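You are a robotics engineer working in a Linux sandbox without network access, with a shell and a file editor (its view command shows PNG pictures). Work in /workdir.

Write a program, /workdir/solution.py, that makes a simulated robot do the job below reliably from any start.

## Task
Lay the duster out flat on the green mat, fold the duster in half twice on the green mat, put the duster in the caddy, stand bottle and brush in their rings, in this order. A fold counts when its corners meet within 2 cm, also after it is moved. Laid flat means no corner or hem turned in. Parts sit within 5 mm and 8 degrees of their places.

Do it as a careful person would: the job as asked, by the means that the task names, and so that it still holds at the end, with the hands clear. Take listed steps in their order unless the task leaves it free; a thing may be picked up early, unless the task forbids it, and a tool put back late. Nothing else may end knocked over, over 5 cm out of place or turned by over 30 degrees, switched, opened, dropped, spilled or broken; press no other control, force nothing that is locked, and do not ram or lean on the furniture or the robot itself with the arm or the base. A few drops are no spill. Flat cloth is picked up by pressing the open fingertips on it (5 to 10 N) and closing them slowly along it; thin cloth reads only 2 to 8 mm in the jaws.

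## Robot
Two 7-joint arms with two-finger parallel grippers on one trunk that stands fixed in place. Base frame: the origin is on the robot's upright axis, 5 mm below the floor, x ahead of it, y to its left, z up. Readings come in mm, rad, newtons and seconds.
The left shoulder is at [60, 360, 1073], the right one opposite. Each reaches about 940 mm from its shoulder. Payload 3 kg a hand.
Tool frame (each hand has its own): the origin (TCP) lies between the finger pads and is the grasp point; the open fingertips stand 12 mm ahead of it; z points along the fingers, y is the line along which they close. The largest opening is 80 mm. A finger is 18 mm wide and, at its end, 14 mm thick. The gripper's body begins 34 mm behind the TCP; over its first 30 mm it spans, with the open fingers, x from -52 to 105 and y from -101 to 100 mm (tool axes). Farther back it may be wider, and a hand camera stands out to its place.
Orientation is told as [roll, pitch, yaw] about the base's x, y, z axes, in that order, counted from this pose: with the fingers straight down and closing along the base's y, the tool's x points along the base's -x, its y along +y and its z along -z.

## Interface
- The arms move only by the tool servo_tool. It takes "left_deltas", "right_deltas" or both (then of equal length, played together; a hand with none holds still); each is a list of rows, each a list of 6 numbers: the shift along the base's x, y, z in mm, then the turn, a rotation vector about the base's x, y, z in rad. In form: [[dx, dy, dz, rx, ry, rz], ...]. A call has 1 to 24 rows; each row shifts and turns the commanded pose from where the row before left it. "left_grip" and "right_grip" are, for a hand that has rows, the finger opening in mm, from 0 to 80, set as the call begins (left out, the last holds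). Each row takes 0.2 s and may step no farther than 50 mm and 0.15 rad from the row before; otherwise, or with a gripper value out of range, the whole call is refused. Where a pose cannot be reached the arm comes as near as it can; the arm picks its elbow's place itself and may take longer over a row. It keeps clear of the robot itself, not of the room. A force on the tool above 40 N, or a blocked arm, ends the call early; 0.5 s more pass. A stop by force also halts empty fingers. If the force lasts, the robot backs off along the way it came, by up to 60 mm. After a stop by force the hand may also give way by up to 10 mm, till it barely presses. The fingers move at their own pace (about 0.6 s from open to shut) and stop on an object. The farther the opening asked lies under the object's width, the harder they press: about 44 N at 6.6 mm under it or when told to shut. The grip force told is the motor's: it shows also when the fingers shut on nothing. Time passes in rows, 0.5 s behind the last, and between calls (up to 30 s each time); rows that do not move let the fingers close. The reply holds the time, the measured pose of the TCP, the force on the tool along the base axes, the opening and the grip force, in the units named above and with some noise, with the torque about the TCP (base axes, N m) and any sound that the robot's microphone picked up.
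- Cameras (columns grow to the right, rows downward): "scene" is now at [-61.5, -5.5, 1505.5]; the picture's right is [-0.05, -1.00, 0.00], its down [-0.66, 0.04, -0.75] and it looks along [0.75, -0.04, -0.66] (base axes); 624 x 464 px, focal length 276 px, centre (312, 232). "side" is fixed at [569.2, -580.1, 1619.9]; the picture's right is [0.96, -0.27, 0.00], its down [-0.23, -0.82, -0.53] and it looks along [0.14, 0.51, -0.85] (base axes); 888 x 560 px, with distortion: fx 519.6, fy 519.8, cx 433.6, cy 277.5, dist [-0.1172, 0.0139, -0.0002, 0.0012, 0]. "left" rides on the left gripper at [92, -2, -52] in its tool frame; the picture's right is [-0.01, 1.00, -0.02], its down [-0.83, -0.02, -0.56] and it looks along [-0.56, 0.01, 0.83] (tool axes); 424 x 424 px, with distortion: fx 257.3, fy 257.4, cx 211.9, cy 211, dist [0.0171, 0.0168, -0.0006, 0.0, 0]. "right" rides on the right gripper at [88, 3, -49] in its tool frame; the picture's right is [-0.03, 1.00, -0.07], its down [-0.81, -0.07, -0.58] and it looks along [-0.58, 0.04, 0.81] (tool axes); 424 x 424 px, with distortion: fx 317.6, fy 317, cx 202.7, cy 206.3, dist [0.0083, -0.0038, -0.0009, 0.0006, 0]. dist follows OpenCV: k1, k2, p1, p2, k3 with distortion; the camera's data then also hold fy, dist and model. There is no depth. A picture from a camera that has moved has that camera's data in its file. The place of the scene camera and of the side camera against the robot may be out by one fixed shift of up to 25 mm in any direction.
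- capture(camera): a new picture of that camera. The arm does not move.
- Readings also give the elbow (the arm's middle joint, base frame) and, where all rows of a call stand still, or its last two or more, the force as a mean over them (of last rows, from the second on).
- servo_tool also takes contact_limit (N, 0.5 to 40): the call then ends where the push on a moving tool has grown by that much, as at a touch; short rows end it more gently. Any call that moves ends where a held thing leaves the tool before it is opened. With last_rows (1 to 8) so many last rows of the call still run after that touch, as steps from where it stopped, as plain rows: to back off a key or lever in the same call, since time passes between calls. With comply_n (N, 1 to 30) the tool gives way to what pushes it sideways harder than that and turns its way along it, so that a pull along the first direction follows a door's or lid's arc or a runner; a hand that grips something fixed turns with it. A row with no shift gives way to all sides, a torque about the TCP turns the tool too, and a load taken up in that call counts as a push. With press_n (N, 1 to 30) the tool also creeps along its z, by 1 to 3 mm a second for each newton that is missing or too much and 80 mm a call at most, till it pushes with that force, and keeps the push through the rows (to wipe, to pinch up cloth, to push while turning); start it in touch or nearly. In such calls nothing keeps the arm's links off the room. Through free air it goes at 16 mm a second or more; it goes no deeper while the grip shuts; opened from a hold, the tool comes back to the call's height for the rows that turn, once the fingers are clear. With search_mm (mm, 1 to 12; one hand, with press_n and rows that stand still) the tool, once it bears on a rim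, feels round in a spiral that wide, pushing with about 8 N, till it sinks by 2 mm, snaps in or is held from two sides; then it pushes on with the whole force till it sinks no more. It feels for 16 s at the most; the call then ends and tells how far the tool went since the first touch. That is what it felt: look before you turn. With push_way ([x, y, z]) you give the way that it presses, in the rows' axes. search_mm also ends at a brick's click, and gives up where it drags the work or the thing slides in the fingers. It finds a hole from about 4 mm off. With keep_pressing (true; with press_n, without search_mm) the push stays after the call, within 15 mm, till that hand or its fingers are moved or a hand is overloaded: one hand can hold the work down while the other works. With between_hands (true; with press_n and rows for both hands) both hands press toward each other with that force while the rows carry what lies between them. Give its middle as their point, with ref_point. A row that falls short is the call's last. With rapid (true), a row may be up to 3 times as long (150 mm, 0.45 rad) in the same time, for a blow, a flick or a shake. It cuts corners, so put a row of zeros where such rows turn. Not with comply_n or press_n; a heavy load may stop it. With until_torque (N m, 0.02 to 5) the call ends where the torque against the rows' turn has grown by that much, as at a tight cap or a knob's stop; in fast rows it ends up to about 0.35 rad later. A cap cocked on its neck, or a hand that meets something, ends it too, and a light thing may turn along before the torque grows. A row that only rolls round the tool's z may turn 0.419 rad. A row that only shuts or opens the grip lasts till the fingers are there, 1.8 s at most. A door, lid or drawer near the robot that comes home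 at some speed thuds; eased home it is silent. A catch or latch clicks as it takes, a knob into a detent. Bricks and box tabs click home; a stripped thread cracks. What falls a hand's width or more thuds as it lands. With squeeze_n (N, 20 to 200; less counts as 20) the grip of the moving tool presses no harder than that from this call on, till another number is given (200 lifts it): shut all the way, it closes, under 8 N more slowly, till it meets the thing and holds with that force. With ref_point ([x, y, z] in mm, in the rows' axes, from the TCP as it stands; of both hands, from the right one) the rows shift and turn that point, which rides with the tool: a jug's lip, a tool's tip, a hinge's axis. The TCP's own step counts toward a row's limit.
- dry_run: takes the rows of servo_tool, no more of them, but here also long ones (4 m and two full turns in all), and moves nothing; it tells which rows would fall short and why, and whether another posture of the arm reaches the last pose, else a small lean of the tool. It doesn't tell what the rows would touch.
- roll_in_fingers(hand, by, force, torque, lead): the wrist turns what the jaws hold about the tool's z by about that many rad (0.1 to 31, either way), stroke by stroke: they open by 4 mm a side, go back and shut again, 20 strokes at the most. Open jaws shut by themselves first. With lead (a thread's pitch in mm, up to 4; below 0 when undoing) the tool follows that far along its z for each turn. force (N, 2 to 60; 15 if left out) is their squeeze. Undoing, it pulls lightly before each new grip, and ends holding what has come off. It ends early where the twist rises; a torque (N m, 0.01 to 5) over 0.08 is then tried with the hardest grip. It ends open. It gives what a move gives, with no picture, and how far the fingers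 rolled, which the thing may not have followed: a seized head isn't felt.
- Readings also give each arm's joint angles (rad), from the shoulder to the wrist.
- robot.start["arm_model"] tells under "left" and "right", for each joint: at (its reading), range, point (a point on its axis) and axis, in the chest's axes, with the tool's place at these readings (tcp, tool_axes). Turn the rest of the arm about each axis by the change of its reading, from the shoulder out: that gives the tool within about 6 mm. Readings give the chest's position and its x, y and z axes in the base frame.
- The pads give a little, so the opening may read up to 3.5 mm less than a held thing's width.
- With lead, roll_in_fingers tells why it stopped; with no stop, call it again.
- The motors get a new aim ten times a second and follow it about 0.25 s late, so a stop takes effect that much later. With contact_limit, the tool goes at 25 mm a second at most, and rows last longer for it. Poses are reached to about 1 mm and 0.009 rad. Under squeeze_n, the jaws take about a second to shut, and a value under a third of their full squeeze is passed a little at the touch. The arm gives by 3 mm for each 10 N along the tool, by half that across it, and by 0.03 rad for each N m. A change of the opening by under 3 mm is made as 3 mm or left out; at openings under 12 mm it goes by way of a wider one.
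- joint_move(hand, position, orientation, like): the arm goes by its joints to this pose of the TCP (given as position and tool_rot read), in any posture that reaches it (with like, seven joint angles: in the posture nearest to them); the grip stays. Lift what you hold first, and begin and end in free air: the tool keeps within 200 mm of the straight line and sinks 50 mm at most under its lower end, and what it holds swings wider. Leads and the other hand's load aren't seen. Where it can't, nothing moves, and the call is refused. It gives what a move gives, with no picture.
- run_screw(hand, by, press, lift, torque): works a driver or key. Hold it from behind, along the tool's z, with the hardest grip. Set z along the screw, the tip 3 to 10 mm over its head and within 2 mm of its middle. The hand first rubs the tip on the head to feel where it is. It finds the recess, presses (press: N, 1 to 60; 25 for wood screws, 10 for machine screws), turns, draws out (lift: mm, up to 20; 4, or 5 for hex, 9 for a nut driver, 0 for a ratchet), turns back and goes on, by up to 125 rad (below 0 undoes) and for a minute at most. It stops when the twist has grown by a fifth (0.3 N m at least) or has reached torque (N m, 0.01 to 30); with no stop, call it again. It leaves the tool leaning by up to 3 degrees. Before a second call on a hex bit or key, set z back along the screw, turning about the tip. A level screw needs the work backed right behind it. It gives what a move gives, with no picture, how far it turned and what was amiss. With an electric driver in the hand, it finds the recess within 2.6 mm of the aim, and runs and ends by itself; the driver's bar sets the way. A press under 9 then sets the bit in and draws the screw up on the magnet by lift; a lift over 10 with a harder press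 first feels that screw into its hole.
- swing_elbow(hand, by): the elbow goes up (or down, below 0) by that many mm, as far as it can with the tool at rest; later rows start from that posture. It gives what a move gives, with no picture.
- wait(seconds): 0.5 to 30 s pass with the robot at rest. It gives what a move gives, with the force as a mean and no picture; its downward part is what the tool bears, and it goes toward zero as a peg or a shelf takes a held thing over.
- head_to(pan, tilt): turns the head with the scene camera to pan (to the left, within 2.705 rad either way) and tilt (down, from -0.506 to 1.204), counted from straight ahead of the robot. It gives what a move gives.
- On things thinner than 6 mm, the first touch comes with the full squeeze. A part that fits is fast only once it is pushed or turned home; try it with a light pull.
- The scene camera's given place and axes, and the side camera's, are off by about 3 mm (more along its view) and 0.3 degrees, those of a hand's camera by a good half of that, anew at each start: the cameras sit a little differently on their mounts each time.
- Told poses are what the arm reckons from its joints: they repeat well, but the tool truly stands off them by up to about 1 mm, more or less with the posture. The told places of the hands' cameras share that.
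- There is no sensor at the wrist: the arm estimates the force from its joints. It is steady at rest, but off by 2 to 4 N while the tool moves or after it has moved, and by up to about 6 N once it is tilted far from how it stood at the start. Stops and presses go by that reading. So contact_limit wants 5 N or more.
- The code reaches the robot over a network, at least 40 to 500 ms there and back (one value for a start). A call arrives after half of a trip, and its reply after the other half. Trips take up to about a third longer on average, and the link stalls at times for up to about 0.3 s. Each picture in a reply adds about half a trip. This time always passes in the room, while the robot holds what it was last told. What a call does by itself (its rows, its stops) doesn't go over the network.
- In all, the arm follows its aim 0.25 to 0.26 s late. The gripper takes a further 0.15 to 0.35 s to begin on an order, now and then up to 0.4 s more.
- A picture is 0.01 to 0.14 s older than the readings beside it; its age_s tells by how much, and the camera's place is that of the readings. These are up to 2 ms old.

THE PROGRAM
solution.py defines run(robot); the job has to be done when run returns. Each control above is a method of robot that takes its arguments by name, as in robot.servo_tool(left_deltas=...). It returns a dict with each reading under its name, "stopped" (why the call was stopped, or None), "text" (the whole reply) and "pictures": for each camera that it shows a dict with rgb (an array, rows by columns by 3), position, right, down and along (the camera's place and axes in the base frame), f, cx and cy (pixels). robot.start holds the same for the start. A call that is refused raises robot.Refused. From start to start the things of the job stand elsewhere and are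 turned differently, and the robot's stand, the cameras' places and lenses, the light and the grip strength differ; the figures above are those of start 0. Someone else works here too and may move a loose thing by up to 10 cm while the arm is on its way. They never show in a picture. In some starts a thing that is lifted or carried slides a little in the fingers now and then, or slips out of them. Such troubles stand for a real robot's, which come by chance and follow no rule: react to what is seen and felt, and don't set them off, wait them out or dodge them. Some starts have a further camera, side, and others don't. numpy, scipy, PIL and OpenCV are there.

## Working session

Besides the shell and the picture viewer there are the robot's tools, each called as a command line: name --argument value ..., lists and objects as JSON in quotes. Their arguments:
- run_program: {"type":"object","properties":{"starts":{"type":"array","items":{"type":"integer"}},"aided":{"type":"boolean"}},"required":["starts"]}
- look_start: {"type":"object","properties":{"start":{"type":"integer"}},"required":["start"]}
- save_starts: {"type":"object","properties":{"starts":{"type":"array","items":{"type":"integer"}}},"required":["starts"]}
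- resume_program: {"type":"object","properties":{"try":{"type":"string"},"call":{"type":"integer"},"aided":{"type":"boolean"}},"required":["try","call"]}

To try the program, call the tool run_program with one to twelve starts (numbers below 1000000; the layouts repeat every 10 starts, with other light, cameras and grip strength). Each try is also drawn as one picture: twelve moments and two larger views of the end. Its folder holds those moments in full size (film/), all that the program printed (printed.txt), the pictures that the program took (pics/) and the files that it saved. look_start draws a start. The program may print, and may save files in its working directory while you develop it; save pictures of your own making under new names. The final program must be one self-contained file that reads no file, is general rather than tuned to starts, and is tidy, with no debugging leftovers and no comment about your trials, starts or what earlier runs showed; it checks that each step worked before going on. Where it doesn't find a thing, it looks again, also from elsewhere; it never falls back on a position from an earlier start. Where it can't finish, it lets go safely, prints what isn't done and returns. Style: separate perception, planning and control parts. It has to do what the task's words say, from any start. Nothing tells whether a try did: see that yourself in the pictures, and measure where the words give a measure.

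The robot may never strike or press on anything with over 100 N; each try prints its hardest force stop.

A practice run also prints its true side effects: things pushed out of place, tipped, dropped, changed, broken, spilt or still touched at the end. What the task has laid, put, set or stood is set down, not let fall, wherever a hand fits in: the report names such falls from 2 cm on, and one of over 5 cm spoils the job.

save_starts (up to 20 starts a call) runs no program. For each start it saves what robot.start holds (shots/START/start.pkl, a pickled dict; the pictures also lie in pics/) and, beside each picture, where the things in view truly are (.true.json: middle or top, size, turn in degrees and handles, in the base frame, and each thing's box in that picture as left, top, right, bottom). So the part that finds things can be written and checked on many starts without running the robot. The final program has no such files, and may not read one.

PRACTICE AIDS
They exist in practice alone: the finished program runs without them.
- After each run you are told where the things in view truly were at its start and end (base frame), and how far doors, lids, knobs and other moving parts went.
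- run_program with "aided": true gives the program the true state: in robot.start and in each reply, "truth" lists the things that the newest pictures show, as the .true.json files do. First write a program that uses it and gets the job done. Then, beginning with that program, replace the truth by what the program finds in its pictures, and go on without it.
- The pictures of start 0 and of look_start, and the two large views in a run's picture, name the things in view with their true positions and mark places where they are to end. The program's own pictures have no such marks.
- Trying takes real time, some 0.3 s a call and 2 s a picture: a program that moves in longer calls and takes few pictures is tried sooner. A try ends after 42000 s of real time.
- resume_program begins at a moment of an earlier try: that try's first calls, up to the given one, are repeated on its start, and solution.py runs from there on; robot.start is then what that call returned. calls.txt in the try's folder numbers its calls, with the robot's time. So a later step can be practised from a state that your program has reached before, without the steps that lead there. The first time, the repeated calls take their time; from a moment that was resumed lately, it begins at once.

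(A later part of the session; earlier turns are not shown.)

```bash
cd /workdir && cat src/p3_planning.py
```

```text
# ----------------------------------------------------------------------------------------------------------------
# Planning
# ----------------------------------------------------------------------------------------------------------------

TIP_INSET = 13.0
PLUCK_INSET = 62.0
TUG_REACH = 900.0
SPLAY = 0.2
SCOOP_DIP = 0.72
SCOOP_REACH = 10.4
SCOOP_HEIGHT = 38.0
SCOOP_POSES = 4
PART_LIFT = 58.0
PART_OPENING = 64.0
PART_STANDOFF = 2.0
FALLEN_PLAY = 20.0
COMPASS = np.arange(16) * np.pi / 8
SKEWS = np.linspace(-0.8, 0.8, 9)

# Paths as (x, z) or (x, z, dip of the jaws), x counted from the table's edge, the far hem or the bay's middle.
FIRST_ARC = ((-292, 52, 0.85), (-258, 98, 1.1), (-195, 132, 1.3), (-128, 118, 1.5), (-62, 58, 1.55), (-19, 28, 1.9))
SECOND_ARC = ((-286, 55, 0.85), (-250, 100, 1.2), (-190, 130, 1.5), (-121, 122, 1.6), (-68, 80, 1.7), (-15, 42, 1.9))
HOIST = ((15, 90, 0.72), (65, 165, 0.8), (110, 215, 0.97), (110, 255, 0.97))
LAY = ((83, 255, 0.97), (83, 200, 0.97), (52, 182, 0.9), (13, 152, 0.9), (-23, 112, 0.9), (-49, 72, 1.05),
       (-65, 43, 1.3))

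# How cloth of one, two and four layers is taken: it overhangs the table, the jaws come in at the height under,
# read at least thickness when shut, follow the path and open to release.
Ply = namedtuple("Ply", "height overhang under thickness path release")
SHEET = Ply(LAYER, 26.0, -4.0, 1.0, FIRST_ARC, 30.0)
STRIP = Ply(2 * LAYER, 35.0, 2.0, 4.0, SECOND_ARC, 40.0)
STACK = Ply(4 * LAYER, 40.0, 10.0, 7.0, LAY, 40.0)

PALM = np.vstack([
    box_points([-22, 0, 22], np.linspace(-101, 101, 11), [-36]),
    box_points([-32, 32], np.linspace(-101, 101, 5), [-70, -95]),
    box_points([-52], [-30, 0, 30], [-50, -90]),
    box_points([75, 106], [-18, 18], [-34, -68]),
    [at(radius * towards(angle), height) for angle in np.arange(12) * np.pi / 6
     for height, radius in ((-110, 46), (-160, 50), (-210, 56), (-280, 56))],
])


def finger_shapes(opening):
    """A cloud of points around each finger, in the tool's frame."""
    pad = opening / 2
    finger = np.vstack([box_points([-11, 0, 11], [pad - 2, pad + 8, pad + 17], [-12, 13]),
                        box_points([-12, 12], [pad + 5, pad + 50], [-45])])
    return [finger, finger * (1, -1, 1)]


def held_at(pose, shape):
    return pose.point + shape @ pose.axes.T


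def backed_off(pose):
    """The pose from which the hand's camera looks at what the fingers are to take."""
    return shifted(pose, pose.axes @ (-10.0, 0.0, -90.0))


def withdrawn(pose):
    return shifted(pose, 10 * UP - 60 * pose.axes[:, 2])


def carried_over(pose, start, goal):
    """The pose that stands to the goal place as the given one does to the start."""
    axes = turn(UP, goal.yaw - start.yaw)
    return Pose(at(goal.centre) + axes @ (pose.point - at(start.centre)), axes @ pose.axes)


def gap(points, box):
    beside = length((np.abs(spin(points[:, :2] - box.centre, -box.yaw)) - box.half).clip(0)) - box.rounding
    return np.maximum(beside, points[:, 2] - box.top).min()


def between(start, goal):
    """Centres on the way from one place to the other, and how far each is turned from the first."""
    count = 4 + int(abs(goal.yaw - start.yaw) / 0.5)
    return np.linspace(start.centre, goal.centre, count), np.linspace(0, goal.yaw - start.yaw, count)


def drawn_along(corners, index, goals):
    """Where the four corners come to lie when one is drawn to each of the goals, as the cloth does not stretch."""
    moved = np.tile(np.roll(corners, -index, axis=0), (len(goals), 1, 1))
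    for share in np.linspace(0.25, 1, 4):
        moved[:, 0] = corners[index] + share * (goals - corners[index])
        for lead, follower in ((0, 1), (0, 3), (0, 2), (1, 2), (3, 2)):
            span = moved[:, follower] - moved[:, lead]
            taut = DUSTER_SIDE * (1.0 if (follower - lead) % 2 else np.sqrt(2))
            moved[:, follower] -= span * (1 - taut / np.maximum(length(span), taut))[:, None]
    return np.roll(moved, index, axis=1)


def shortfalls(corners, targets):
    """How much closer each two of the corners lie than their targets do."""
    spans, wanted = (length(points[..., None, :] - points[..., None, :, :]) for points in (corners, targets))
    return (wanted - spans).clip(0)


def disorder(corners, targets):
    """How far sets of four corners are from their targets, and from spanning the whole square."""
    return ((corners - targets) ** 2).sum(axis=(-1, -2)) + (shortfalls(corners, targets) ** 2).sum(axis=(-1, -2))


def corner_tip(corners, index):
    return Tip(corners[index], unit(corners[index - 2] - corners[index]), np.pi / 2)


def best_plan(lay_out, choices, good_enough=np.inf):
    """The best of the plans that lay_out makes for the choices, or the first that is good enough."""
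    plans = []
    for choice in choices:
        with suppress(Setback):
            plans.append(lay_out(choice))
            if plans[-1].score >= good_enough:
                break
    if not plans:
        raise Setback("no hand has a clear way")
    return max(plans, key=lambda plan: plan.score)


class Arm:
    """Kinematics of one arm, for many postures at once. The elbow stays up and the wrist unflipped."""

    SEEDS = np.array([[0.0, 0.4, 0.0, 1.8, twist, 1.1, roll] for twist in (0.0, -1.6, 1.6) for roll in (-2.4, 0.8)])

    def __init__(self, model, chest, frame):
        self.reference = np.array(model["at"], float)
        self.low, self.high = np.array(model["range"], float).T
        self.low[[2, 3, 5]], self.high[2] = (-1.2, 0.5, 0.0), 1.2
        self.pivots = frame.from_base(np.add(model["point"], chest))
        self.hinges = np.array([unit(axis) for axis in model["axis"]]) @ frame.axes
        self.tool = Pose(frame.from_base(np.add(model["tcp"], chest)),
                         frame.axes.T @ Rotation.from_matrix(np.transpose(model["tool_axes"])).as_matrix())
        self.shoulder, elbow, wrist = self.pivots[[1, 3, 5]]
        self.span = length(elbow - self.shoulder) + length(wrist - elbow)
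        self.wrist = (self.tool.point - wrist) @ self.tool.axes

    def bearing(self, point):
        return heading(point[:2] - self.shoulder[:2])

    def leaned(self, point, wanted):
        """The wanted axes for the tool at that point, leaning outward no more than the reach demands."""
        for lean in np.arange(0.0, 1.2, 0.04):
            axes = turn(at(towards(self.bearing(point) - np.pi / 2)), lean) @ wanted
            reach = (point - self.shoulder) @ axes
            if np.hypot(length(reach[:2]) - length(self.wrist[:2]), reach[2] - self.wrist[2]) < self.span - 16:
                break
        return axes

    def forward(self, angles):
        """The tool's poses, and the joints' places and axes."""
        axes, shift = np.tile(np.eye(3), (len(angles), 1, 1)), np.zeros((len(angles), 3))
        pivots, hinges = [], []
        for pivot, hinge, change in zip(self.pivots, self.hinges, (angles - self.reference).T):
            pivots.append(axes @ pivot + shift)
            hinges.append(axes @ hinge)
            axes = axes @ Rotation.from_rotvec(change[:, None] * hinge).as_matrix()
            shift = pivots[-1] - axes @ pivot
        return Pose(axes @ self.tool.point + shift, axes @ self.tool.axes), np.stack(pivots, 1), np.stack(hinges, 1)

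    def solve(self, goal, angles, rounds):
        """Postures for the goal poses, and how far they keep from the joints' limits (below 0: out of reach)."""
        for step in range(rounds):
            tool, pivots, hinges = self.forward(angles)
            twist = Rotation.from_matrix(goal.axes @ tool.axes.transpose(0, 2, 1)).as_rotvec()
            error = np.hstack([(goal.point - tool.point) / 300, twist])
            effect = np.concatenate([np.cross(hinges, tool.point[:, None] - pivots) / 300, hinges], axis=2)
            ease = (self.low + 0.5 - angles).clip(0) - (angles - self.high + 0.5).clip(0)
            ease[:, 2] -= 0.3 * angles[:, 2]
            ease *= 0.4 * (step < rounds - 4)
            rest = (error - np.einsum("njk,nj->nk", effect, ease))[..., None]
            damped = effect.transpose(0, 2, 1) @ effect + 0.002 * np.eye(6)
            change = ease + (effect @ np.linalg.solve(damped, rest))[..., 0]
            change /= np.maximum(1, 2 * np.abs(change).max(axis=1, keepdims=True))
            angles = (angles + change).clip(self.low, self.high)
        return angles, np.minimum(angles - self.low, self.high - angles).min(axis=1) - 20 * length(error)

    def trace(self, paths):
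        """For each of the equally long paths: the least margin along it, and its postures."""
        count = len(self.SEEDS)
        angles, postures, margin = np.tile(self.SEEDS, (len(paths), 1)), [], np.inf
        for poses in zip(*paths):
            goal = Pose(*(np.repeat(part, count, axis=0) for part in zip(*poses)))
            angles, spare = self.solve(goal, angles, 9 if postures else 20)
            postures.append(angles)
            margin = np.minimum(margin, spare)
        best = margin.reshape(-1, count).argmax(axis=1) + count * np.arange(len(paths))
        return margin[best], np.stack(postures, axis=1)[best]

    def limbs(self, postures):
        """Points along the forearm and the wrist, for each posture."""
        pivots = self.forward(postures)[1]
        return np.concatenate([np.linspace(pivots[:, 3], pivots[:, 5], 8, axis=1), pivots[:, 6:]], axis=1)


class Planner:
    """Lays out the hands' paths within the arms' reach and clear of the table and the things on it."""

    def __init__(self, arms, edge):
        self.arms, self.edge, self.things = arms, edge, {}
        self.table = Box(np.array([edge + 2000, 0]), 0.0, 2000.0, 0.0, 0.0)

    def note_caddy(self, caddy):
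        """The caddy is three walls, a block that holds the rings, and the room for the duster."""
        far, side = CADDY_HALF - 3
        pieces = (((-far, 0), (0, side)), ((0, side), (far, 0)), ((0, -side), (far, 0)), ((far - 39, 0), (39, side)))
        self.things["caddy"] = [Box(caddy.centre + spin(offset, caddy.yaw), caddy.yaw, half, 5.0, CADDY_RIM)
                                for offset, half in pieces] + [Box(caddy.bay, caddy.yaw, 75.0, 5.0, STACK.height)]

    def note_part(self, part, centre):
        height, radius = np.max(part.profile, axis=0)
        self.things[part.name] = [Box(centre, 0.0, 0.0, radius, height - 24),
                                  Box(centre, 0.0, 0.0, girth(part, part.head) / 2, height + CADDY_FLOOR)]

    def clearance(self, pose, opening):
        palm = held_at(pose, PALM)
        hand = np.vstack([palm] + [held_at(pose, finger) for finger in finger_shapes(opening)])
        return min([gap(palm, self.table)] + [gap(hand, box) for thing in self.things.values() for box in thing])

    def rank(self, hand, options, opening):
        """Plans for those of the (cost, poses) options that are in reach and clear, the best first."""
        margins, postures = self.arms[hand].trace([poses for _, poses in options]) if options else ([], [])
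        plans = []
        for (cost, poses), margin, angles in zip(options, margins, postures):
            room = min(self.clearance(pose, opening) for pose in poses) if margin > 0.02 else 0
            if room > 1:
                plans.append(Plan(hand, poses, angles, 2 * min(margin, 0.35) + min(room, 15) / 20 - cost))
        if not plans:
            raise Setback(f"the {hand} hand has no clear way")
        return sorted(plans, key=lambda plan: -plan.score)

    def choose(self, hand, options, opening=WIDE_OPEN):
        return self.rank(hand, options, opening)[0]

    def choose_pair(self, options, opening):
        """The best plans for both hands at once that keep the palms and the forearms apart."""
        ranked = [[(plan, [held_at(pose, PALM) for pose in plan.poses], self.arms[hand].limbs(plan.postures))
                   for plan in self.rank(hand, options[hand], opening)[:16]] for hand in HANDS]
        pairs = []
        for (left, left_palms, left_limbs), (right, right_palms, right_limbs) in product(*ranked):
            room = min(min(map(distance, left_palms, right_palms)) - 50,
                       min(map(distance, left_limbs, right_limbs)) - 190,
                       min(map(distance, left_limbs, right_palms)) - 130,
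                       min(map(distance, left_palms, right_limbs)) - 130)
            if room > 0:
                score = 0.7 * min(left.score, right.score) + 0.3 * max(left.score, right.score)
                pairs.append(Pair([right, left], score - max(0, 40 - room) / 100))
        if not pairs:
            raise Setback("the hands would be in each other's way")
        return max(pairs, key=lambda pair: pair.score)

    def transit(self, hand, angles, goal, posture):
        """Poses that lead from the present angles to the goal and its posture, over whatever stands between."""
        shares = np.linspace(0, 1, 3 + int(np.abs(posture - angles).max() / 0.35))
        tool = self.arms[hand].forward(angles + shares[:, None] * (posture - angles))[0]
        tool.point[:, 2] = np.maximum(tool.point[:, 2], np.interp(shares, [0, 1], tool.point[[0, -1], 2]))
        poses = []
        for pose in map(Pose, tool.point[1:-1], tool.axes[1:-1]):
            while self.clearance(pose, WIDE_OPEN) < 45 or pose.point[2] < 100:
                pose = raised(pose, 10)
            poses.append(pose)
        return poses + [goal]

    def lookout(self, hand, camera, target, half, slant=(0.0, 0.0)):
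        """A pose whose camera takes in half around the target, beside the fingers.

        The slant is the wanted sideways shift of the camera for each mm of its height.
        """
        mount, focal = camera
        bearing = self.arms[hand].bearing(target)
        aim = mount.axes @ unit([0, -35, focal])
        options = []
        for back in np.arange(0.0, 1.0, 0.12):
            away = unit(at(np.asarray(slant) - back * towards(bearing), 1.0))
            for swing in (0.0, -0.4, 0.4, -0.8, 0.8, -1.4, 1.4, -2.0, 2.0):
                axes = upright(bearing + swing)
                axes = turn(np.cross(away, axes @ aim), np.arccos(min(1.0, -away @ axes @ aim))) @ axes
                eye = target + away * half * focal / 175
                options.append((back + 0.05 * abs(swing), [Pose(eye - axes @ mount.point, axes)]))
        return self.choose(hand, options)

    def watch(self, hand, camera, target, busy):
        """A lookout from the hand's own side that keeps clear of the other hand's plan."""
        aware = self.with_things(hands=[Box(pose.point[:2], 0.0, 110.0, 25.0, 450.0) for pose in busy.poses])
        return best_plan(lambda slant: aware.lookout(hand, camera, at(target), 200, (0.0, SIDE[hand] * slant)),
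                         (0.8, 1.1, 1.5), 1.0)

    def with_things(self, **changes):
        planner = Planner(self.arms, self.edge)
        planner.things = {**self.things, **changes}
        return planner

    def rest(self, hand):
        """A pose out of the other hand's way and out of the head camera's sight."""
        arm, other = self.arms[hand], self.arms["left" if hand == "right" else "right"]
        outward = heading(arm.shoulder - other.shoulder) - SIDE[hand] * 1.45
        return self.choose(hand, [(0, [Pose(arm.shoulder + at(340 * towards(outward), 20), upright(outward))])])

    def touching(self, hand, point, yaw, splay):
        """The pose whose shut fingertips rest on the cloth at that spot, the wrist leaning to the left by splay."""
        axes = self.arms[hand].leaned(at(point, LAYER + FINGERTIP), turn(AHEAD, -splay) @ upright(yaw))
        return Pose(at(point, LAYER + np.abs(axes[2, :2]) @ (9, 14)) - FINGERTIP * axes[:, 2], axes)

    def strokes(self, hand, spots, turns, yaws, splay=0.0):
        """Options that go over the first spot, then to each spot, turned that far from one of the (cost, yaw)."""
        options = []
        for cost, yaw in yaws:
            poses = [self.touching(hand, spot, yaw + angle, splay) for spot, angle in zip(spots, turns)]
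            twist = abs(wrap(yaw + np.mean(turns) - self.arms[hand].bearing(spots[0])))
            lean = max(1 + pose.axes[2, 2] for pose in poses)
            options.append((cost + 0.05 * twist + lean, [raised(poses[0], 80)] + poses))
        return options

    def stroke_pair(self, spots, turns):
        """Both hands stroke along their spots with shut fingers, the wrists leaning apart."""
        yaws = [(0.0, yaw) for yaw in COMPASS]
        return self.choose_pair({hand: self.strokes(hand, spots[hand], turns, yaws, SIDE[hand] * SPLAY)
                                 for hand in HANDS}, 0.0)

    def tug(self, tip, goal, inward, insets):
        """Shut fingers press on the cloth that far within the tip, and draw the tip to the goal, facing that way."""
        yaws = [(0.25 * np.sin(yaw) ** 2, heading(tip.inward) + yaw) for yaw in COMPASS]
        turns = np.linspace(0, wrap(heading(inward) - heading(tip.inward)), 6)

        def lay_out(choice):
            short, inset, hand = choice
            spots = np.linspace(tip.point + inset * tip.inward, goal + inset * inward - (short, 0), 6)
            spots[:, 0] = spots[:, 0].clip(self.edge + 12)
            plan = self.choose(hand, self.strokes(hand, spots, turns, yaws), 0.0)
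            return plan._replace(score=plan.score - (1.2 * short + 0.7 * (inset - TIP_INSET)) / 100)

        return best_plan(lay_out, product((0, 15, 30, 45, 60, 80, 100, 130), insets, HANDS[::-1]), 0.0)

    def spread_place(self, lane):
        """Where the duster is drawn flat: as far on the mat as the arms reach along its far hem."""
        for x in np.arange(-14.0, self.edge + DUSTER_SIDE / 2 + 8, -2.0):
            if self.within_tug(np.linspace(*rectangle(Place((x, lane), 0.0), DUSTER_SIDE / 2 + 8)[1:3], 9)).all():
                break
        return Place(np.array([x, lane]), 0.0)

    def within_tug(self, points):
        return np.min([length(points - arm.shoulder[:2]) for arm in self.arms.values()], axis=0) < TUG_REACH

    def next_tug(self, corners, targets):
        """The tug at a corner that does most to spread the duster to the four targets."""
        shifts = box_points(*[np.arange(-120.0, 121.0, 6.0)] * 2, [0])[:, :2]
        choices = []
        for index, target in enumerate(targets):
            goals = target + shifts
            goals = goals[(goals[:, 0] > self.edge + 4) & (goals[:, 1] < targets[:, 1].max() + 15)]
            goals = goals[self.within_tug(goals) & (length(goals - corners[index]) > 8)]
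            if len(goals):
                gains = disorder(corners, targets) - disorder(drawn_along(corners, index, goals), targets)
                choices.append((gains.max(), index, goals[gains.argmax()]))
        for _, index, goal in sorted(choices, key=lambda choice: -choice[0]):
            with suppress(Setback):
                plan = self.tug(corner_tip(corners, index), goal, corner_tip(targets, index).inward, (20, 34, 48, 62))
                if length(plan.poses[-1].point - plan.poses[1].point) > 6:
                    return plan
        raise Setback("no corner of the duster can be drawn any farther")

    def pluck(self, tip):
        """The fingers pinch the cloth up behind the tip, and lay it down farther in."""
        spots = tip.point + np.outer((PLUCK_INSET, PLUCK_INSET + 50), tip.inward)
        yaws = [(0.25 * np.sin(yaw) ** 2, heading(tip.inward) + yaw) for yaw in COMPASS]

        def lay_out(hand):
            options = self.strokes(hand, spots, (0.0, 0.0), yaws)
            return self.choose(hand, [(cost + 8 * abs(poses[1].axes[2, 1]), poses) for cost, poses in options])

        return best_plan(lay_out, HANDS[::-1], 0.9)

    def shift_pack(self, start, goal):
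        """One wide open hand presses on the middle of the folded cloth and takes it to the goal."""
        centres, turns = between(start, goal)
        yaws = [(0.0, start.yaw), (0.0, start.yaw + np.pi)]
        return best_plan(lambda hand: self.choose(hand, self.strokes(hand, centres, turns, yaws)), HANDS[::-1], 0.9)

    def shift_sheet(self, start, goal):
        """Both hands press on the flat duster, ahead of its middle if they can, and take it to the goal."""
        centres, turns = between(start, goal)

        def lay_out(ahead):
            spots = {hand: [centre + spin((ahead, 100 * SIDE[hand]), start.yaw + angle)
                            for centre, angle in zip(centres, turns)] for hand in HANDS}
            return self.stroke_pair(spots, turns)

        return best_plan(lay_out, (90, 65, 40, 15, -10), 0.5)

    def haul(self, corners, goals):
        """Both hands draw the single layer by its two near corners."""
        return self.stroke_pair({hand: np.linspace(corner, goal, 4) + (48, -32 * SIDE[hand])
                                 for hand, corner, goal in zip(HANDS, corners, goals)}, np.zeros(4))

    def scoop(self, y, ply, axes):
        """Down before the table's edge, in under the overhanging hem at that y, and up to the grip."""
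        return [Pose(np.array([self.edge + SCOOP_REACH + back, y, z]), axes)
                for back, z in ((-65, 110), (-60, ply.under), (0, ply.under), (0, SCOOP_HEIGHT))]

    def folds(self, y, far_hem, ply):
        """Options that scoop up the hem at that y and take it over to that spot of the far hem."""
        options = []
        for lift, steepest, skew, flip in product((0, 9, 18), (1.9, 1.7, 1.5, 1.3), SKEWS, (1, -1)):
            early = lift + 23 * (np.cos(steepest) - np.cos(1.9)) - 18 * max(0.0, skew)
            arc = [*ply.path[:-1], np.add(ply.path[-1], (-early, lift, 0))]
            poses = self.scoop(y, ply, level_jaws(0.0, SCOOP_DIP, skew, flip)) + [
                Pose(at(far_hem + (x, 0), z), level_jaws(0.0, min(dip, steepest), skew, flip)) for x, z, dip in arc]
            options.append((3.5 * skew ** 2 - 0.8 * steepest + 0.03 * lift, poses))
        return options

    def fold_sheet(self, grips, far):
        """Both hands take the hem at their y over to the far hem, which they first draw to x = far or nearer."""
        def lay_out(x):
            options = {hand: self.folds(y, np.array([x, y]), SHEET) for hand, y in grips.items()}
            plans, score = self.choose_pair(options, SHEET.release)
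            return Pair(plans, score - 0.04 * (far - x))

        return best_plan(lay_out, far - np.array([0, 10, 25, 40]), 2.3)

    def stow(self, hand, y, bay):
        """Scoops the stack up by its loose corners, carries it hanging and lays it along a diagonal of the bay."""
        options = []
        for skew, flip, yaw in product(SKEWS, (1, -1), (bay.yaw - np.pi / 4, bay.yaw + np.pi / 4)):
            poses = self.scoop(y, STACK, level_jaws(0.0, SCOOP_DIP, skew, flip))
            poses += [Pose(np.array([self.edge + x, y, z]), level_jaws(0.0, dip, skew, flip)) for x, z, dip in HOIST]
            poses += [Pose(at(bay.centre + x * towards(yaw), z), level_jaws(yaw, dip, skew, flip))
                      for x, z, dip in STACK.path]
            options.append((1.5 * skew ** 2, poses))
        return self.choose(hand, options, STACK.release)

    def seats(self, hand, part, ring):
        """Plans that hold the part over the ring, take it down into the ring and leave it there."""
        options = []
        for lean, swing, roll in product(np.arange(0.35, 1.3, 0.15), np.arange(-10, 11) * 0.15, part.rolls):
            axes = turn(UP, self.arms[hand].bearing(ring) + swing) @ turn(LEFT, -lean) @ upright(np.pi + roll)
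            seat = Pose(at(ring, part.head + CADDY_FLOOR) - PART_STANDOFF * axes[:, 2], axes)
            options.append((0.5 * abs(lean - 0.5) + 0.2 * abs(swing) + abs(roll),
                            [raised(seat, PART_LIFT - CADDY_FLOOR), seat, backed_off(seat)]))
        return self.rank(hand, options, PART_OPENING)

    def room_for_part(self, points):
        """For each thing: how far it is from the points on the table, and its top."""
        return [(gap(points, box._replace(top=np.inf)), box.top) for thing in self.things.values() for box in thing]

    def carry_height(self, spots, radius=36.0):
        """How high a part that takes up that radius has to be on its way along the spots."""
        way = np.linspace([at(spot) for spot in spots[:-1]], [at(spot) for spot in spots[1:]], 16).reshape(-1, 3)
        return max([PART_LIFT] + [top + 20 for room, top in self.room_for_part(way) if room < radius])

    def stand(self, hand, part, spot, ring):
        """A look at the part, its grip and its lift, a low way past whatever stands between, and then a seat."""
        options = []
        for seat, swing, detour in product(self.seats(hand, part, ring)[:12], np.arange(-3, 4) * 0.4, (0, 45, 90)):
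            over = seat.poses[0]
            change = wrap(self.arms[hand].bearing(spot) + swing - heading(over.axes[:, 2]))
            via = 0.3 * spot + 0.7 * ring - detour * unit(over.axes[:2, 2])
            spots = [spot, (spot + via) / 2, via, (via + ring) / 2, ring]
            turns = [turn(UP, share * change) @ over.axes for share in (1, 0.5, 0, 0, 0)]
            way = [Pose(at(point, part.head) - PART_STANDOFF * axes[:, 2], axes) for point, axes in zip(spots, turns)]
            lift = self.carry_height(spots)
            options.append((0.2 * abs(swing) + detour / 250 + (lift - PART_LIFT) / 100 - seat.score,
                            [backed_off(way[0]), way[0], *(raised(pose, lift) for pose in way), *seat.poses]))
        return self.choose(hand, options, PART_OPENING)

    def fallen_grips(self, part, stance, height, any_lean):
        """(cost, pose) of the grips at that height along a fallen part that leave room for the hand, best first."""
        grips, opening = [], girth(part, height) + FALLEN_PLAY
        leans = np.arange(0.5, 2.8 if any_lean else 1.6, 0.25)
        for roll, lean in product(np.arange(20) * np.pi / 10, np.r_[leans, -leans]):
            across = turn(stance.axis, roll) @ at(towards(heading(stance.axis) - np.pi / 2))
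            along = turn(across, lean) @ -stance.axis
            behind = (np.subtract(part.profile, (height, 0)) @ towards(abs(lean))).max()
            for standoff in (2, 7, 12, 16):
                pose = Pose(stance.foot + height * stance.axis - standoff * along,
                            np.c_[np.cross(across, along), across, along])
                lowest = held_at(pose, np.vstack(finger_shapes(opening)))[:, 2].min()
                room = min(lowest, self.clearance(pose, opening), 34 + standoff - behind)
                if room > 1.5:
                    grips.append((standoff / 8 - min(room, 6) / 10 + 0.5 * along[2], pose))
                    break
        return sorted(grips, key=lambda grip: grip[0])

    def set_aside(self, hand, part, stance, height, lying):
        """Grips the fallen part at that height, turns it upright or level and takes it to a free spot of the table."""
        size, radius = lying * np.max(part.profile, axis=0)
        pivot = stance.foot + size / 2 * stance.axis
        spots = [spot for spot in box_points([-90, -20], np.arange(-100, 700, 20), [radius])
                 if min(self.room_for_part(spot[None]))[0] > 75 + size / 3]
        spot = min(spots, key=lambda spot: length(spot - pivot))
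        carry = max(self.carry_height([pivot, spot], 36 + size / 2) + radius + 15, pivot[2] + 40)
        way = [at(pivot, carry)] * 3 + list(np.linspace(at(pivot, carry), at(spot, carry), 3)) + [spot]
        hinge, tilt = at(towards(heading(stance.axis) - np.pi / 2)), np.arccos(stance.axis[2]) - lying * np.pi / 2
        options = []
        for (cost, grip), yaw in product(self.fallen_grips(part, stance, height, lying)[:30], np.arange(-4, 5) * 0.75):
            turns = [turn(UP, yaw * min(k / 5, 1)) @ turn(hinge, tilt * min(k / 3, 1)) for k in range(len(way))]
            poses = [Pose(point + axes @ (grip.point - pivot), axes @ grip.axes) for point, axes in zip(way, turns)]
            options.append((cost + 0.1 * abs(yaw) + lying * (1 + turns[-1][0] @ stance.axis),
                            [withdrawn(grip), grip, *poses, withdrawn(poses[-1])]))
        return self.choose(hand, options, girth(part, height) + FALLEN_PLAY)

    def rescue(self, part, stance, tried):
        """The best way to set the fallen part aside: upright if it can be, and not by a grip that was tried before."""
        def lay_out(choice):
            hand, lying, height = choice
            plan = self.set_aside(hand, part, stance, height, lying)
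            cost = 1.3 * lying + 0.5 * (1 - height / part.head) + 0.6 * tried.count(height)
            return Rescue(plan, height, plan.score - cost)

        return best_plan(lay_out, product(HANDS, (False, True), (part.head, *part.grips)), 1.2)
```

```bash
cd /workdir && cat src/p4_control.py; head -c 19000 src/p5_job.py
```

```text
# ----------------------------------------------------------------------------------------------------------------
# Control
# ----------------------------------------------------------------------------------------------------------------

DOWN = [0, 0, -1]


class Rig:
    """The robot, spoken to in the work frame."""

    def __init__(self, robot, frame):
        self.robot, self.reading = robot, robot.start
        self.whites, self.cameras = {}, {}
        self.frame, self.aims = frame, {}
        self.resync(HANDS)

    def use_frame(self, frame):
        self.frame = frame
        self.resync(HANDS)

    def arms(self):
        start = self.robot.start
        return {hand: Arm(start["arm_model"][hand], start["chest position"], self.frame) for hand in HANDS}

    def pose(self, hand):
        axes = Rotation.from_euler("xyz", self.reading[f"{hand}_tool_rot"]).as_matrix() @ FINGERS_DOWN
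        return Pose(self.frame.from_base(self.reading[f"{hand}_position"]), self.frame.axes.T @ axes)

    def angles(self, hand):
        return np.array(self.reading[f"{hand}_joint angles"], float)

    def opening(self, hand):
        return self.reading[f"{hand}_gripper_width"]

    def holds(self, hand):
        return self.opening(hand) > 1 and self.reading[f"{hand}_finger_force"] > 5

    def resync(self, hands):
        self.aims.update({hand: self.pose(hand) for hand in hands})

    def look(self, camera):
        picture = self.robot.capture(camera=camera)["pictures"][camera]
        fingers = [held_at(self.pose(camera), finger)
                   for finger in finger_shapes(self.opening(camera))] if camera in HANDS else ()
        white = self.whites[camera] if camera in self.whites else table_white(picture["rgb"])
        return View(picture, self.frame, white, fingers)

    def camera(self, hand):
        """The hand camera's pose in the tool's frame, and its focal length."""
        if hand not in self.cameras:
            view, tool = self.look(hand), self.pose(hand)
            self.cameras[hand] = Pose((view.eye - tool.point) @ tool.axes, tool.axes.T @ view.axes), view.picture["f"]
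        return self.cameras[hand]

    def order(self, control, **arguments):
        try:
            self.reading = control(**arguments)
        except self.robot.Refused as refusal:
            raise Setback(f"the robot refused a move ({refusal})") from refusal

    def servo(self, rows, grip, **options):
        for hand in rows:
            options[f"{hand}_deltas"] = rows[hand]
            if grip is not None:
                options[f"{hand}_grip"] = float(grip)
        self.order(self.robot.servo_tool, **options)
        return self.reading["stopped"]

    def glide(self, paths, step=40.0, swing=0.14, grip=None, **options):
        """Leads the hands together through their poses. Returns why they were stopped, or None."""
        rows = {hand: [] for hand in paths}
        for goals in zip(*paths.values()):
            changes = np.array([np.r_[goal.point - self.aims[hand].point,
                                      Rotation.from_matrix(goal.axes @ self.aims[hand].axes.T).as_rotvec()]
                                for hand, goal in zip(paths, goals)])
            count = 1 + int(max(length(changes[:, :3]).max() / step, length(changes[:, 3:]).max() / swing))
            for hand, goal, change in zip(paths, goals, changes):
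                rows[hand] += [(change.reshape(2, 3) @ self.frame.axes.T / count).ravel().tolist()] * count
                self.aims[hand] = goal
        for first in range(0, max(map(len, rows.values())), 24):
            if self.servo({hand: rows[hand][first:first + 24] for hand in paths}, grip, **options):
                self.resync(paths)
                return self.reading["stopped"]
        self.resync([hand for hand in paths if length(self.pose(hand).point - self.aims[hand].point) > 2.5])
        return None

    def arrived(self, hand, goal, tolerance=8.0):
        pose = self.pose(hand)
        twist = Rotation.from_matrix(pose.axes @ goal.axes.T).magnitude()
        return length(pose.point - goal.point) < tolerance and twist < 0.1

    def move(self, paths, **options):
        """Glides, and makes sure that the hands got there."""
        stopped = self.glide(paths, **options)
        if stopped:
            raise Setback(f"a move was cut short ({stopped})")
        if not all(self.arrived(hand, poses[-1], 14.0) for hand, poses in paths.items()):
            raise Setback("a hand fell short of its place")

    def pause(self, hands, rows, grip=None, **options):
        self.servo({hand: [[0.0] * 6] * rows for hand in hands}, grip, **options)
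        if options or self.reading["stopped"]:
            self.resync(hands)

    def rise(self, hands, height, **options):
        self.glide({hand: [raised(self.aims[hand], height)] for hand in hands}, **options)

    def take_posture(self, hand, pose, posture):
        orientation = Rotation.from_matrix(self.frame.axes @ pose.axes @ FINGERS_DOWN).as_euler("xyz")
        self.order(self.robot.joint_move, hand=hand, position=self.frame.to_base(pose.point).tolist(),
                   orientation=orientation.tolist(), like=posture.tolist())
        self.resync([hand])

    def turn_head(self, pan, tilt):
        self.order(self.robot.head_to, pan=pan, tilt=tilt)

    def press_down(self, poses, above, force):
        """Lowers the hands on to what lies at most that far above the poses, and presses on it."""
        self.move({hand: [raised(pose, above)] for hand, pose in poses.items()}, step=25)
        self.glide({hand: [pose] for hand, pose in poses.items()}, step=2.5, contact_limit=5)
        for _ in range(5):
            heights = {hand: self.pose(hand).point[2] for hand in poses}
            self.pause(poses, 3, press_n=force, push_way=DOWN)
            if all(heights[hand] - self.pose(hand).point[2] < 6 for hand in poses):
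                return
        raise Setback("the fingers found nothing to press on")

    def lower(self, hand, goal):
        """Lowers what the hand holds until it bears on something. Returns how far that is above the goal."""
        self.glide({hand: [raised(goal, -4)]}, step=3, contact_limit=9)
        return self.pose(hand).point[2] - goal.point[2]

    def insert(self, hand, goal):
        """Lowers what the hand holds into a hole, feeling for it from its rim. Returns whether it went in."""
        if self.lower(hand, goal) > 22 and self.holds(hand):
            self.pause([hand], 2, press_n=8, push_way=DOWN, search_mm=7)
            log("searched", self.pose(hand).point - goal.point, self.reading["text"][-300:])  #D
            self.lower(hand, raised(self.pose(hand), goal.point[2] - self.pose(hand).point[2]))
        return self.pose(hand).point[2] - goal.point[2] < 22
# ----------------------------------------------------------------------------------------------------------------
# The job
# ----------------------------------------------------------------------------------------------------------------

SHEET_INSET = 35.0
STRIP_INSET = 58.0
SLANTS = ((0.0, 0.0), (0.0, 0.35), (-0.35, 0.0), (0.0, -0.35))
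BASE_FRAME = Frame((0.0, 0.0, USUAL_TABLE_HEIGHT), 0.0)


class Job:
    """The steps of the task, each of which looks, acts and checks."""

    def __init__(self, robot):
        self.rig = Rig(robot, BASE_FRAME)
        self.planner = Planner(self.rig.arms(), 0.0)
        self.table = self.caddy = self.duster = self.quad = None
        self.resting, self.spots, self.tints = set(), {}, {}
        self.survey_slants = cycle(((0.25, -0.3), (0.1, -0.45), (0.4, -0.15)))

    # Getting about

    def approach(self, plan, grip=WIDE_OPEN, alone=True, stage=0):
        """Takes a hand to that stage of its plan."""
        rig, hand, goal, posture = self.rig, plan.hand, plan.poses[stage], plan.postures[stage]
        for other in HANDS:
            if alone and other != hand:
                self.park(other)
        self.resting.discard(hand)
        way = self.planner.transit(hand, rig.angles(hand), goal, posture)
        if rig.glide({hand: way}, step=49, swing=0.149, grip=grip):
            raise Setback(f"the {hand} hand was held up on its way")
        if not rig.arrived(hand, goal) or np.abs(rig.angles(hand) - posture).max() > 1.2:
            log("posture", hand, rig.angles(hand), posture, rig.pose(hand).point - goal.point, "other arm" in rig.reading["text"])  #D
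            rig.rise([hand], max(0.0, 260 - rig.pose(hand).point[2]))
            rig.take_posture(hand, raised(goal, max(0.0, 260 - goal.point[2])), posture)
            rig.move({hand: [goal]})

    def park(self, hand):
        if hand not in self.resting:
            self.approach(self.planner.rest(hand), alone=False)
            self.resting.add(hand)

    def view(self, hand, target, half, slant=(0.0, 0.0), height=0.0):
        self.approach(self.planner.lookout(hand, self.rig.camera(hand), at(target, height), half, slant))
        return self.rig.look(hand)

    def scan(self, name, colour, centre, half, height, least_area):
        """Roughly where the head camera sees the thing of that colour."""
        for hand in HANDS:
            self.park(hand)
        for pan, tilt in ((0.0, 0.75), (0.5, 0.75), (-0.5, 0.75), (0.0, 0.45)):
            self.rig.turn_head(pan, tilt)
            spot = spot_patch(self.rig.look("scene"), colour, centre, np.array(half), height, least_area)
            if spot is not None:
                return spot
        raise Setback(f"the {name} was not found")

    def let_go(self):
        """Sets down whatever the hands hold, opens them and lifts them clear."""
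        rig = self.rig
        for hand in sorted(set(HANDS) - self.resting):
            with suppress(Setback):
                if rig.holds(hand):
                    goal = rig.pose(hand)
                    while goal.point[2] > 34 and self.planner.clearance(goal, rig.opening(hand)) > 10:
                        goal = raised(goal, -4)
                    rig.lower(hand, goal)
                rig.pause([hand], 3, grip=min(WIDE_OPEN, rig.opening(hand) + 36))
                rig.rise([hand], np.clip(200 - rig.pose(hand).point[2], 30, 90), step=12)

    def persist(self, step, tries):
        """Tries the step until it works."""
        for remaining in reversed(range(tries)):
            try:
                return step()
            except Setback as setback:
                log("SETBACK", setback)  #D
                self.let_go()
                if not remaining:
                    raise setback

    # Survey

    def survey(self):
        """Finds the mat, which gives the work frame, and the table's edge."""
        rig = self.rig
        self.settle(BASE_FRAME, 0.0)
        near = self.scan("mat", "green", (750, 0), (400, 900), 0.0, 30000)
        views = [self.view("right", near - (20, 0), 290, (0.0, slant)) for slant in next(self.survey_slants)]
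        rig.whites["right"] = views[0].white
        height = mat_height(views, near)
        frame, half = self.mat_frame(views, near, height)
        self.settle(frame, -half[0] - 30)
        frame, half = self.mat_frame(views, np.zeros(2), self.feel_mat())
        edges = [find_table_edge(View(view.picture, frame, view.white), half) for view in views]
        edges = [edge for edge in edges if edge is not None]
        if not edges or np.ptp(edges) > 14:
            raise Setback("the table's edge was not found")
        self.settle(frame, np.mean(edges))
        self.table = Table(np.mean(edges), half)
        log("table", edges, half)  #D

    def mat_frame(self, views, near, height):
        """The frame in the middle of the mat, and the mat's half sizes."""
        frame = self.rig.frame
        found = find_mat([View(view.picture, frame, view.white) for view in views], near, height)
        if found is None:
            raise Setback("the mat was not found")
        mat, half = found
        return Frame(frame.to_base(at(mat.centre, height)), frame.yaw + mat.yaw), half

    def feel_mat(self):
        """The mat's height, by touch."""
        plan = self.planner.choose("right", self.planner.strokes("right", [np.array([-110, 20])], [0], [(0, 0)]))
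        self.approach(plan, grip=36)
        self.rig.press_down({"right": raised(plan.poses[1], -30)}, 62, 5)
        height = self.rig.pose("right").point[2] - FINGERTIP
        log("touch", height)  #D
        self.rig.rise(["right"], 90)
        return height

    def settle(self, frame, edge):
        self.rig.use_frame(frame)
        self.planner = Planner(self.rig.arms(), edge)

    def locate_caddy(self):
        near = self.scan("caddy", "yellow", (0, 300), (210, 500), 20.0, 20000)
        for slant in SLANTS:
            view = self.view("left", near, 230, slant)
            self.rig.whites["left"] = view.white
            caddy = find_caddy(view, near, self.caddy)
            if caddy:
                log("caddy", caddy.centre, caddy.yaw)  #D
                self.caddy = caddy
                return self.planner.note_caddy(caddy)
        raise Setback("the caddy was not found")

    def around_caddy(self):
        offsets = ((20, 190), (0, 0), (120, 330), (-80, 330), (260, 120), (0, -250), (20, 500), (260, -120))
        return list(self.caddy.centre + offsets)

    def locate_parts(self):
        """Looks all around the caddy for the parts that have not been seen yet."""
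        for near in self.around_caddy():
            missing = [part for part in PARTS if part not in self.spots]
            if not missing:
                return
            with suppress(Setback):
                view = self.view("left", near, 250)
                for part in missing:
                    spot = find_part(view, part, near, 220.0, self.caddy)
                    if spot is not None:
                        self.tints[part] = part_tint(view, part, spot)
                        self.note_part(part, spot)

    def see_part(self, part, ring):
        """How the part stands or lies now. Looks where it was last, then all around the caddy."""
        self.locate_parts()
        places = [self.spots[part]] + self.around_caddy() if part in self.spots else []
        for _ in range(14):
            if not places:
                break
            near, views = places.pop(0), []
            for slant in (0.5, 0.0, -0.5):
                with suppress(Setback):
                    views.append(self.view("left", near, 190, (0.0, slant), 50.0))
            stance = find_stance(views, part, self.tints[part], near, 15.0 if length(near - ring) < 8 else 260.0)
            log("  TRUE part", near, true_part(part), true_tilt(part), stance and stance.foot + stance.axis * part.profile[-1][0] / 2 - true_part(part))  #D
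            if stance:
                self.note_part(part, (stance.foot + stance.head)[:2] / 2)
                if length(self.spots[part] - near) < 70:
                    return stance
                places.insert(0, self.spots[part])
        raise Failure(f"the {part.name} was not found")

    def note_part(self, part, spot):
        self.spots[part] = spot
        self.planner.note_part(part, spot)

    def lane(self):
        """The y along which the duster is folded: on the mat and clear of the caddy."""
        caddy_side = rectangle(self.caddy, CADDY_HALF)[:, 1].min()
        return min(DUSTER_SIDE / 2 + 16 - self.table.mat_half[1], caddy_side - DUSTER_SIDE / 2 - 25)

    # The duster

    def locate_duster(self):
        self.duster = self.scan("duster", "red", (0, -50), (200, 430), 15.0, 6000)

    def see_duster(self, half, height, slants=((0.0, 0.0),)):
        """The duster's outline, from a look that is aimed at its middle."""
        for extra in SLANTS:
            aim = self.duster
            views = [self.view("right", aim, half, np.add(slant, extra)) for slant in slants]
            outline = find_duster(views, self.table, aim, half + 60.0, height)
            if caddy_strayed(views[0], self.caddy):
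                self.locate_caddy()
            if outline is None:
                self.locate_duster()
                continue
            self.duster = middle(outline)
            if length(self.duster - aim) < 75:
                return outline
        raise Setback("the duster was not found")

    def see_quad(self, half, ply, yaw=0.0):
        self.quad = Quad(self.see_duster(half, ply.height), yaw)
        quad = self.quad; log("quad", quad.centre, round(quad.yaw, 2), quad.sides.round(), quad.bluntness.round(), round(quad.raggedness), round(area(quad.outline) / DUSTER_SIDE ** 2, 2))  #D
        return self.quad

    def check_fold(self, half, ply, size):
        """Makes sure that the cloth on the mat has about that size."""
        self.duster = np.array([-90.0, self.lane()])
        sides = self.see_quad(half, ply).sides
        if np.abs(sides.reshape(2, 2).mean(axis=0) - size).max() > 30:
            raise Failure("the fold came out crooked")

    def stroke(self, plans, opening, above, force, step):
        rig = self.rig
        for plan in plans:
            self.approach(plan, grip=opening, alone=plan is plans[0])
        rig.press_down({plan.hand: plan.poses[1] for plan in plans}, above, force)
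        paths = {plan.hand: [raised(pose, rig.pose(plan.hand).point[2] - plan.poses[1].point[2])
                             for pose in plan.poses[2:]] for plan in plans}
        rig.glide(paths, step=step, swing=0.1, press_n=force, push_way=DOWN)
        rig.rise(paths, 80)

    def tug(self, plan):
        log("tug", plan.hand, plan.poses[1].point[:2].round(), plan.poses[-1].point[:2].round(), round(np.arccos(-plan.poses[-1].axes[2, 2]), 1))  #D
        self.stroke([plan], 0.0, 14, 7, 12)

    def pluck(self, plan):
        """Lifts the cloth close to a corner, so that a tuck under it falls open."""
        rig, hand = self.rig, plan.hand
        self.approach(plan, grip=56)
        rig.press_down({hand: plan.poses[1]}, 14, 7)
        rig.pause([hand], 6, grip=0, press_n=7, push_way=DOWN)
        log("pluck", plan.poses[1].point, rig.opening(hand), plan.poses[1].axes[2])  #D
        rig.glide({hand: [raised(plan.poses[1], 95)]}, step=12)
        log("up", rig.opening(hand)); tell("up")  #D
        rig.glide({hand: [raised(plan.poses[2], 16)]}, step=12)
        rig.pause([hand], 2, grip=40)
        rig.rise([hand], 70)

    def slide_pack(self, start, goal):
        self.stroke([self.planner.shift_pack(start, goal)], WIDE_OPEN, 30, 5, 8)
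        self.duster = goal.centre

    def draw_out(self):
        """Draws the heap on to the mat by the corner that sticks out towards it."""
        self.locate_duster()
        outline = self.see_duster(170, LAYER, ((0.0, 0.0), (0.0, 0.9)))
        tip = max(find_tips(outline), key=lambda tip: tip.point[1] - 0.2 * tip.point[0] - 30 * tip.angle)
        tip = tip._replace(inward=unit(tip.inward + 0.6 * unit(self.duster - tip.point)))
        tip = hook_tip(self, tip)  #D
        goal = np.array([100.0, self.lane() + DUSTER_SIDE / 2 + 15])
        self.tug(self.planner.tug(tip, goal, unit((-0.6, -1)), [TIP_INSET]))
        self.duster = np.array([30.0, self.lane() - 30])

    def spread(self):
        """Tugs at the corners until the duster lies flat, and slides it on to the mat."""
        leeway, tugs = -3.0, 0
        for count in range(36):
            quad = self.see_quad(250, SHEET)
            if lies_flat(quad, self.table, min(0.03 + 0.002 * count, 0.07)):
                if (np.abs(quad.corners) - self.table.mat_half).max() < leeway:
                    rec("flat", corners=quad.corners)  #D
                    return
                leeway, tugs = leeway + 4, 0
                with suppress(Setback):
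                    pair = self.planner.shift_sheet(quad, Place(np.array([-6.0, self.lane()]), 0.0))
                    log("tug sheet")  #D
                    self.stroke(pair.plans, 0.0, 10, 6, 8)
                    continue
            corners = four_tips(quad.outline)
            corners = np.where(length(corners - quad.corners)[:, None] < 20, quad.corners, corners)
            targets = rectangle(self.planner.spread_place(self.lane()), DUSTER_SIDE / 2)
            tugs += 1
            if tugs % 7:
                self.tug(self.planner.next_tug(corners, targets))
            else:
                missing = shortfalls(corners, targets).sum(axis=1) + 2 * quad.bluntness
                self.pluck(self.planner.pluck(corner_tip(corners, missing.argmax())))
        raise Setback("the duster does not come flat")

    def scoop(self, plans, ply):
        """Takes the overhanging hem into the jaws."""
        rig, hands = self.rig, [plan.hand for plan in plans]
        for plan in plans:
            self.approach(plan, alone=plan is plans[0])
        rig.move({plan.hand: plan.poses[1:SCOOP_POSES - 1] for plan in plans}, step=20)
        rig.move({plan.hand: [plan.poses[SCOOP_POSES - 1]] for plan in plans}, step=10)
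        rig.pause(hands, 2, grip=0)
        log("scooped", [(rig.opening(hand), rig.pose(hand).point, (rig.pose(hand).axes[1] * 10).round()) for hand in hands])  #D
        peek(self, hands); rec(f"scoop{ply.height / LAYER:.0f}", hands=hands)  #D
        if min(map(rig.opening, hands)) < ply.thickness:
            rig.pause(hands, 3, grip=WIDE_OPEN)
            rig.move({plan.hand: plan.poses[SCOOP_POSES - 2::-1] for plan in plans}, step=12)
            raise Setback("the jaws missed the hem")

    def lay_hem(self, plans, shifts, ply, stage):
        """Takes the hem along the rest of its arc, shifted, and lets it go."""
        rig, hands = self.rig, [plan.hand for plan in plans]
        rig.move({plan.hand: [shifted(pose, at(shift)) for pose in plan.poses[stage:]]
                  for plan, shift in zip(plans, shifts)}, step=12)
        log("release", np.round(shifts).tolist(), [(rig.opening(p.hand), rig.pose(p.hand).point - p.poses[-1].point) for p in plans])  #D
        peek(self, hands); rec(f"release{ply.height / LAYER:.0f}", hands=hands)  #D
        rig.pause(hands, 2, grip=ply.release)
        rig.rise(hands, 70, step=12)

    def tauten(self, plans):
        """Draws the held hem taut, and returns the plans with the hands that far apart."""
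        rig = self.rig
        rig.glide({hand: [shifted(rig.aims[hand], 14 * SIDE[hand] * LEFT)] for hand in HANDS}, step=1.5, contact_limit=5)
        gain = np.mean([SIDE[plan.hand] * (rig.aims[plan.hand].point - plan.poses[0].point)[1] for plan in plans]) - 2.5
        return [plan._replace(poses=[shifted(pose, gain * SIDE[plan.hand] * LEFT) for pose in plan.poses])
                for plan in plans]

    def haul_to_edge(self, grips):
        """Draws the flat duster's near hem over the table's edge, squarely and far enough at each hand's y."""
        edge = self.table.edge
        goals = np.array([(edge - SHEET.overhang, grips[hand] + SIDE[hand] * SHEET_INSET) for hand in HANDS])
        corners = self.see_quad(250, SHEET).corners[[0, 3]]
        for _ in range(3):
            self.stroke(self.planner.haul(corners, goals).plans, 0.0, 10, 6, 12)
            self.duster = np.array([edge + 75, goals[:, 1].mean()])
            quad = self.see_quad(220, SHEET)
            hems = [near_hem(quad.outline, grips[hand]) for hand in HANDS]
            corners = np.c_[hems, quad.corners[[0, 3], 1]]
            log("hems", np.subtract(hems, edge), (corners - goals)[:, 1]); _G["hems"] = np.subtract(hems, edge)[::-1]  #D
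            if (np.abs(corners - goals) < (5, 12)).all():
                return

    def fold_once(self):
        """Both hands take the near hem over to the far one."""
        lane = self.lane()
        grips = {hand: lane + SIDE[hand] * (DUSTER_SIDE / 2 - SHEET_INSET) for hand in HANDS}
        plans = self.planner.fold_sheet(grips, DUSTER_SIDE / 2 + 8 - self.table.mat_half[0]).plans
        self.haul_to_edge(grips)
        self.scoop(plans, SHEET)
        plans = self.tauten(plans)
        self.rig.move({plan.hand: plan.poses[SCOOP_POSES:-1] for plan in plans}, step=18)
        misses = []
        for plan in plans:
            expected = plan.poses[-2].point[0] - SHEET.path[-2][0], lane + SIDE[plan.hand] * DUSTER_SIDE / 2
            misses.append(self.corner_miss(plan.hand, np.array(expected), SHEET))
        rec("miss1", misses=misses, hems=_G["hems"])  #D
        aside = np.mean(misses, axis=0)[1] - 6
        self.lay_hem(plans, [(1.5 * miss[0], aside) for miss in misses], SHEET, -1)
        self.check_fold(190, STRIP, (DUSTER_SIDE / 2, DUSTER_SIDE))
        rec("fold1", corners=self.quad.corners)  #D

    def corner_miss(self, hand, expected, ply):
        """How far from the expected place the hand's camera sees the far corner on its side. Zero if it is hidden."""
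        corner = find_corner(self.rig.look(hand), self.table, expected, (1.0, SIDE[hand]), ply.height)
        log("corner", hand, expected, corner)  #D
        return np.zeros(2) if corner is None else corner - expected

    def bring_to_edge(self, angle, ply):
        """Turns the folded cloth to that angle and slides it over the edge. Returns it as it then lies."""
        quad = self.quad
        shape = spin(quad.corners - quad.centre, angle - quad.yaw)
        goal = np.array([self.table.edge - ply.overhang + np.ptp(shape[:, 0]) / 2, self.lane()])
        on_mat, centre = shape[:, 0] > -40, quad.centre
        for _ in range(4):
            self.slide_pack(Place(centre, quad.yaw), Place(goal, angle + 0.05 * (angle - quad.yaw)))
            quad = self.see_quad(shape[:, 0].max() + 55, ply, angle)
            centre = (quad.corners - shape)[on_mat].mean(axis=0)
            log("at edge", centre - goal, round(quad.yaw - angle, 3), quad.corners.round().tolist())  #D
            if abs(centre[0] - goal[0]) < 5 and abs(quad.yaw - angle) < 0.05:
        
```

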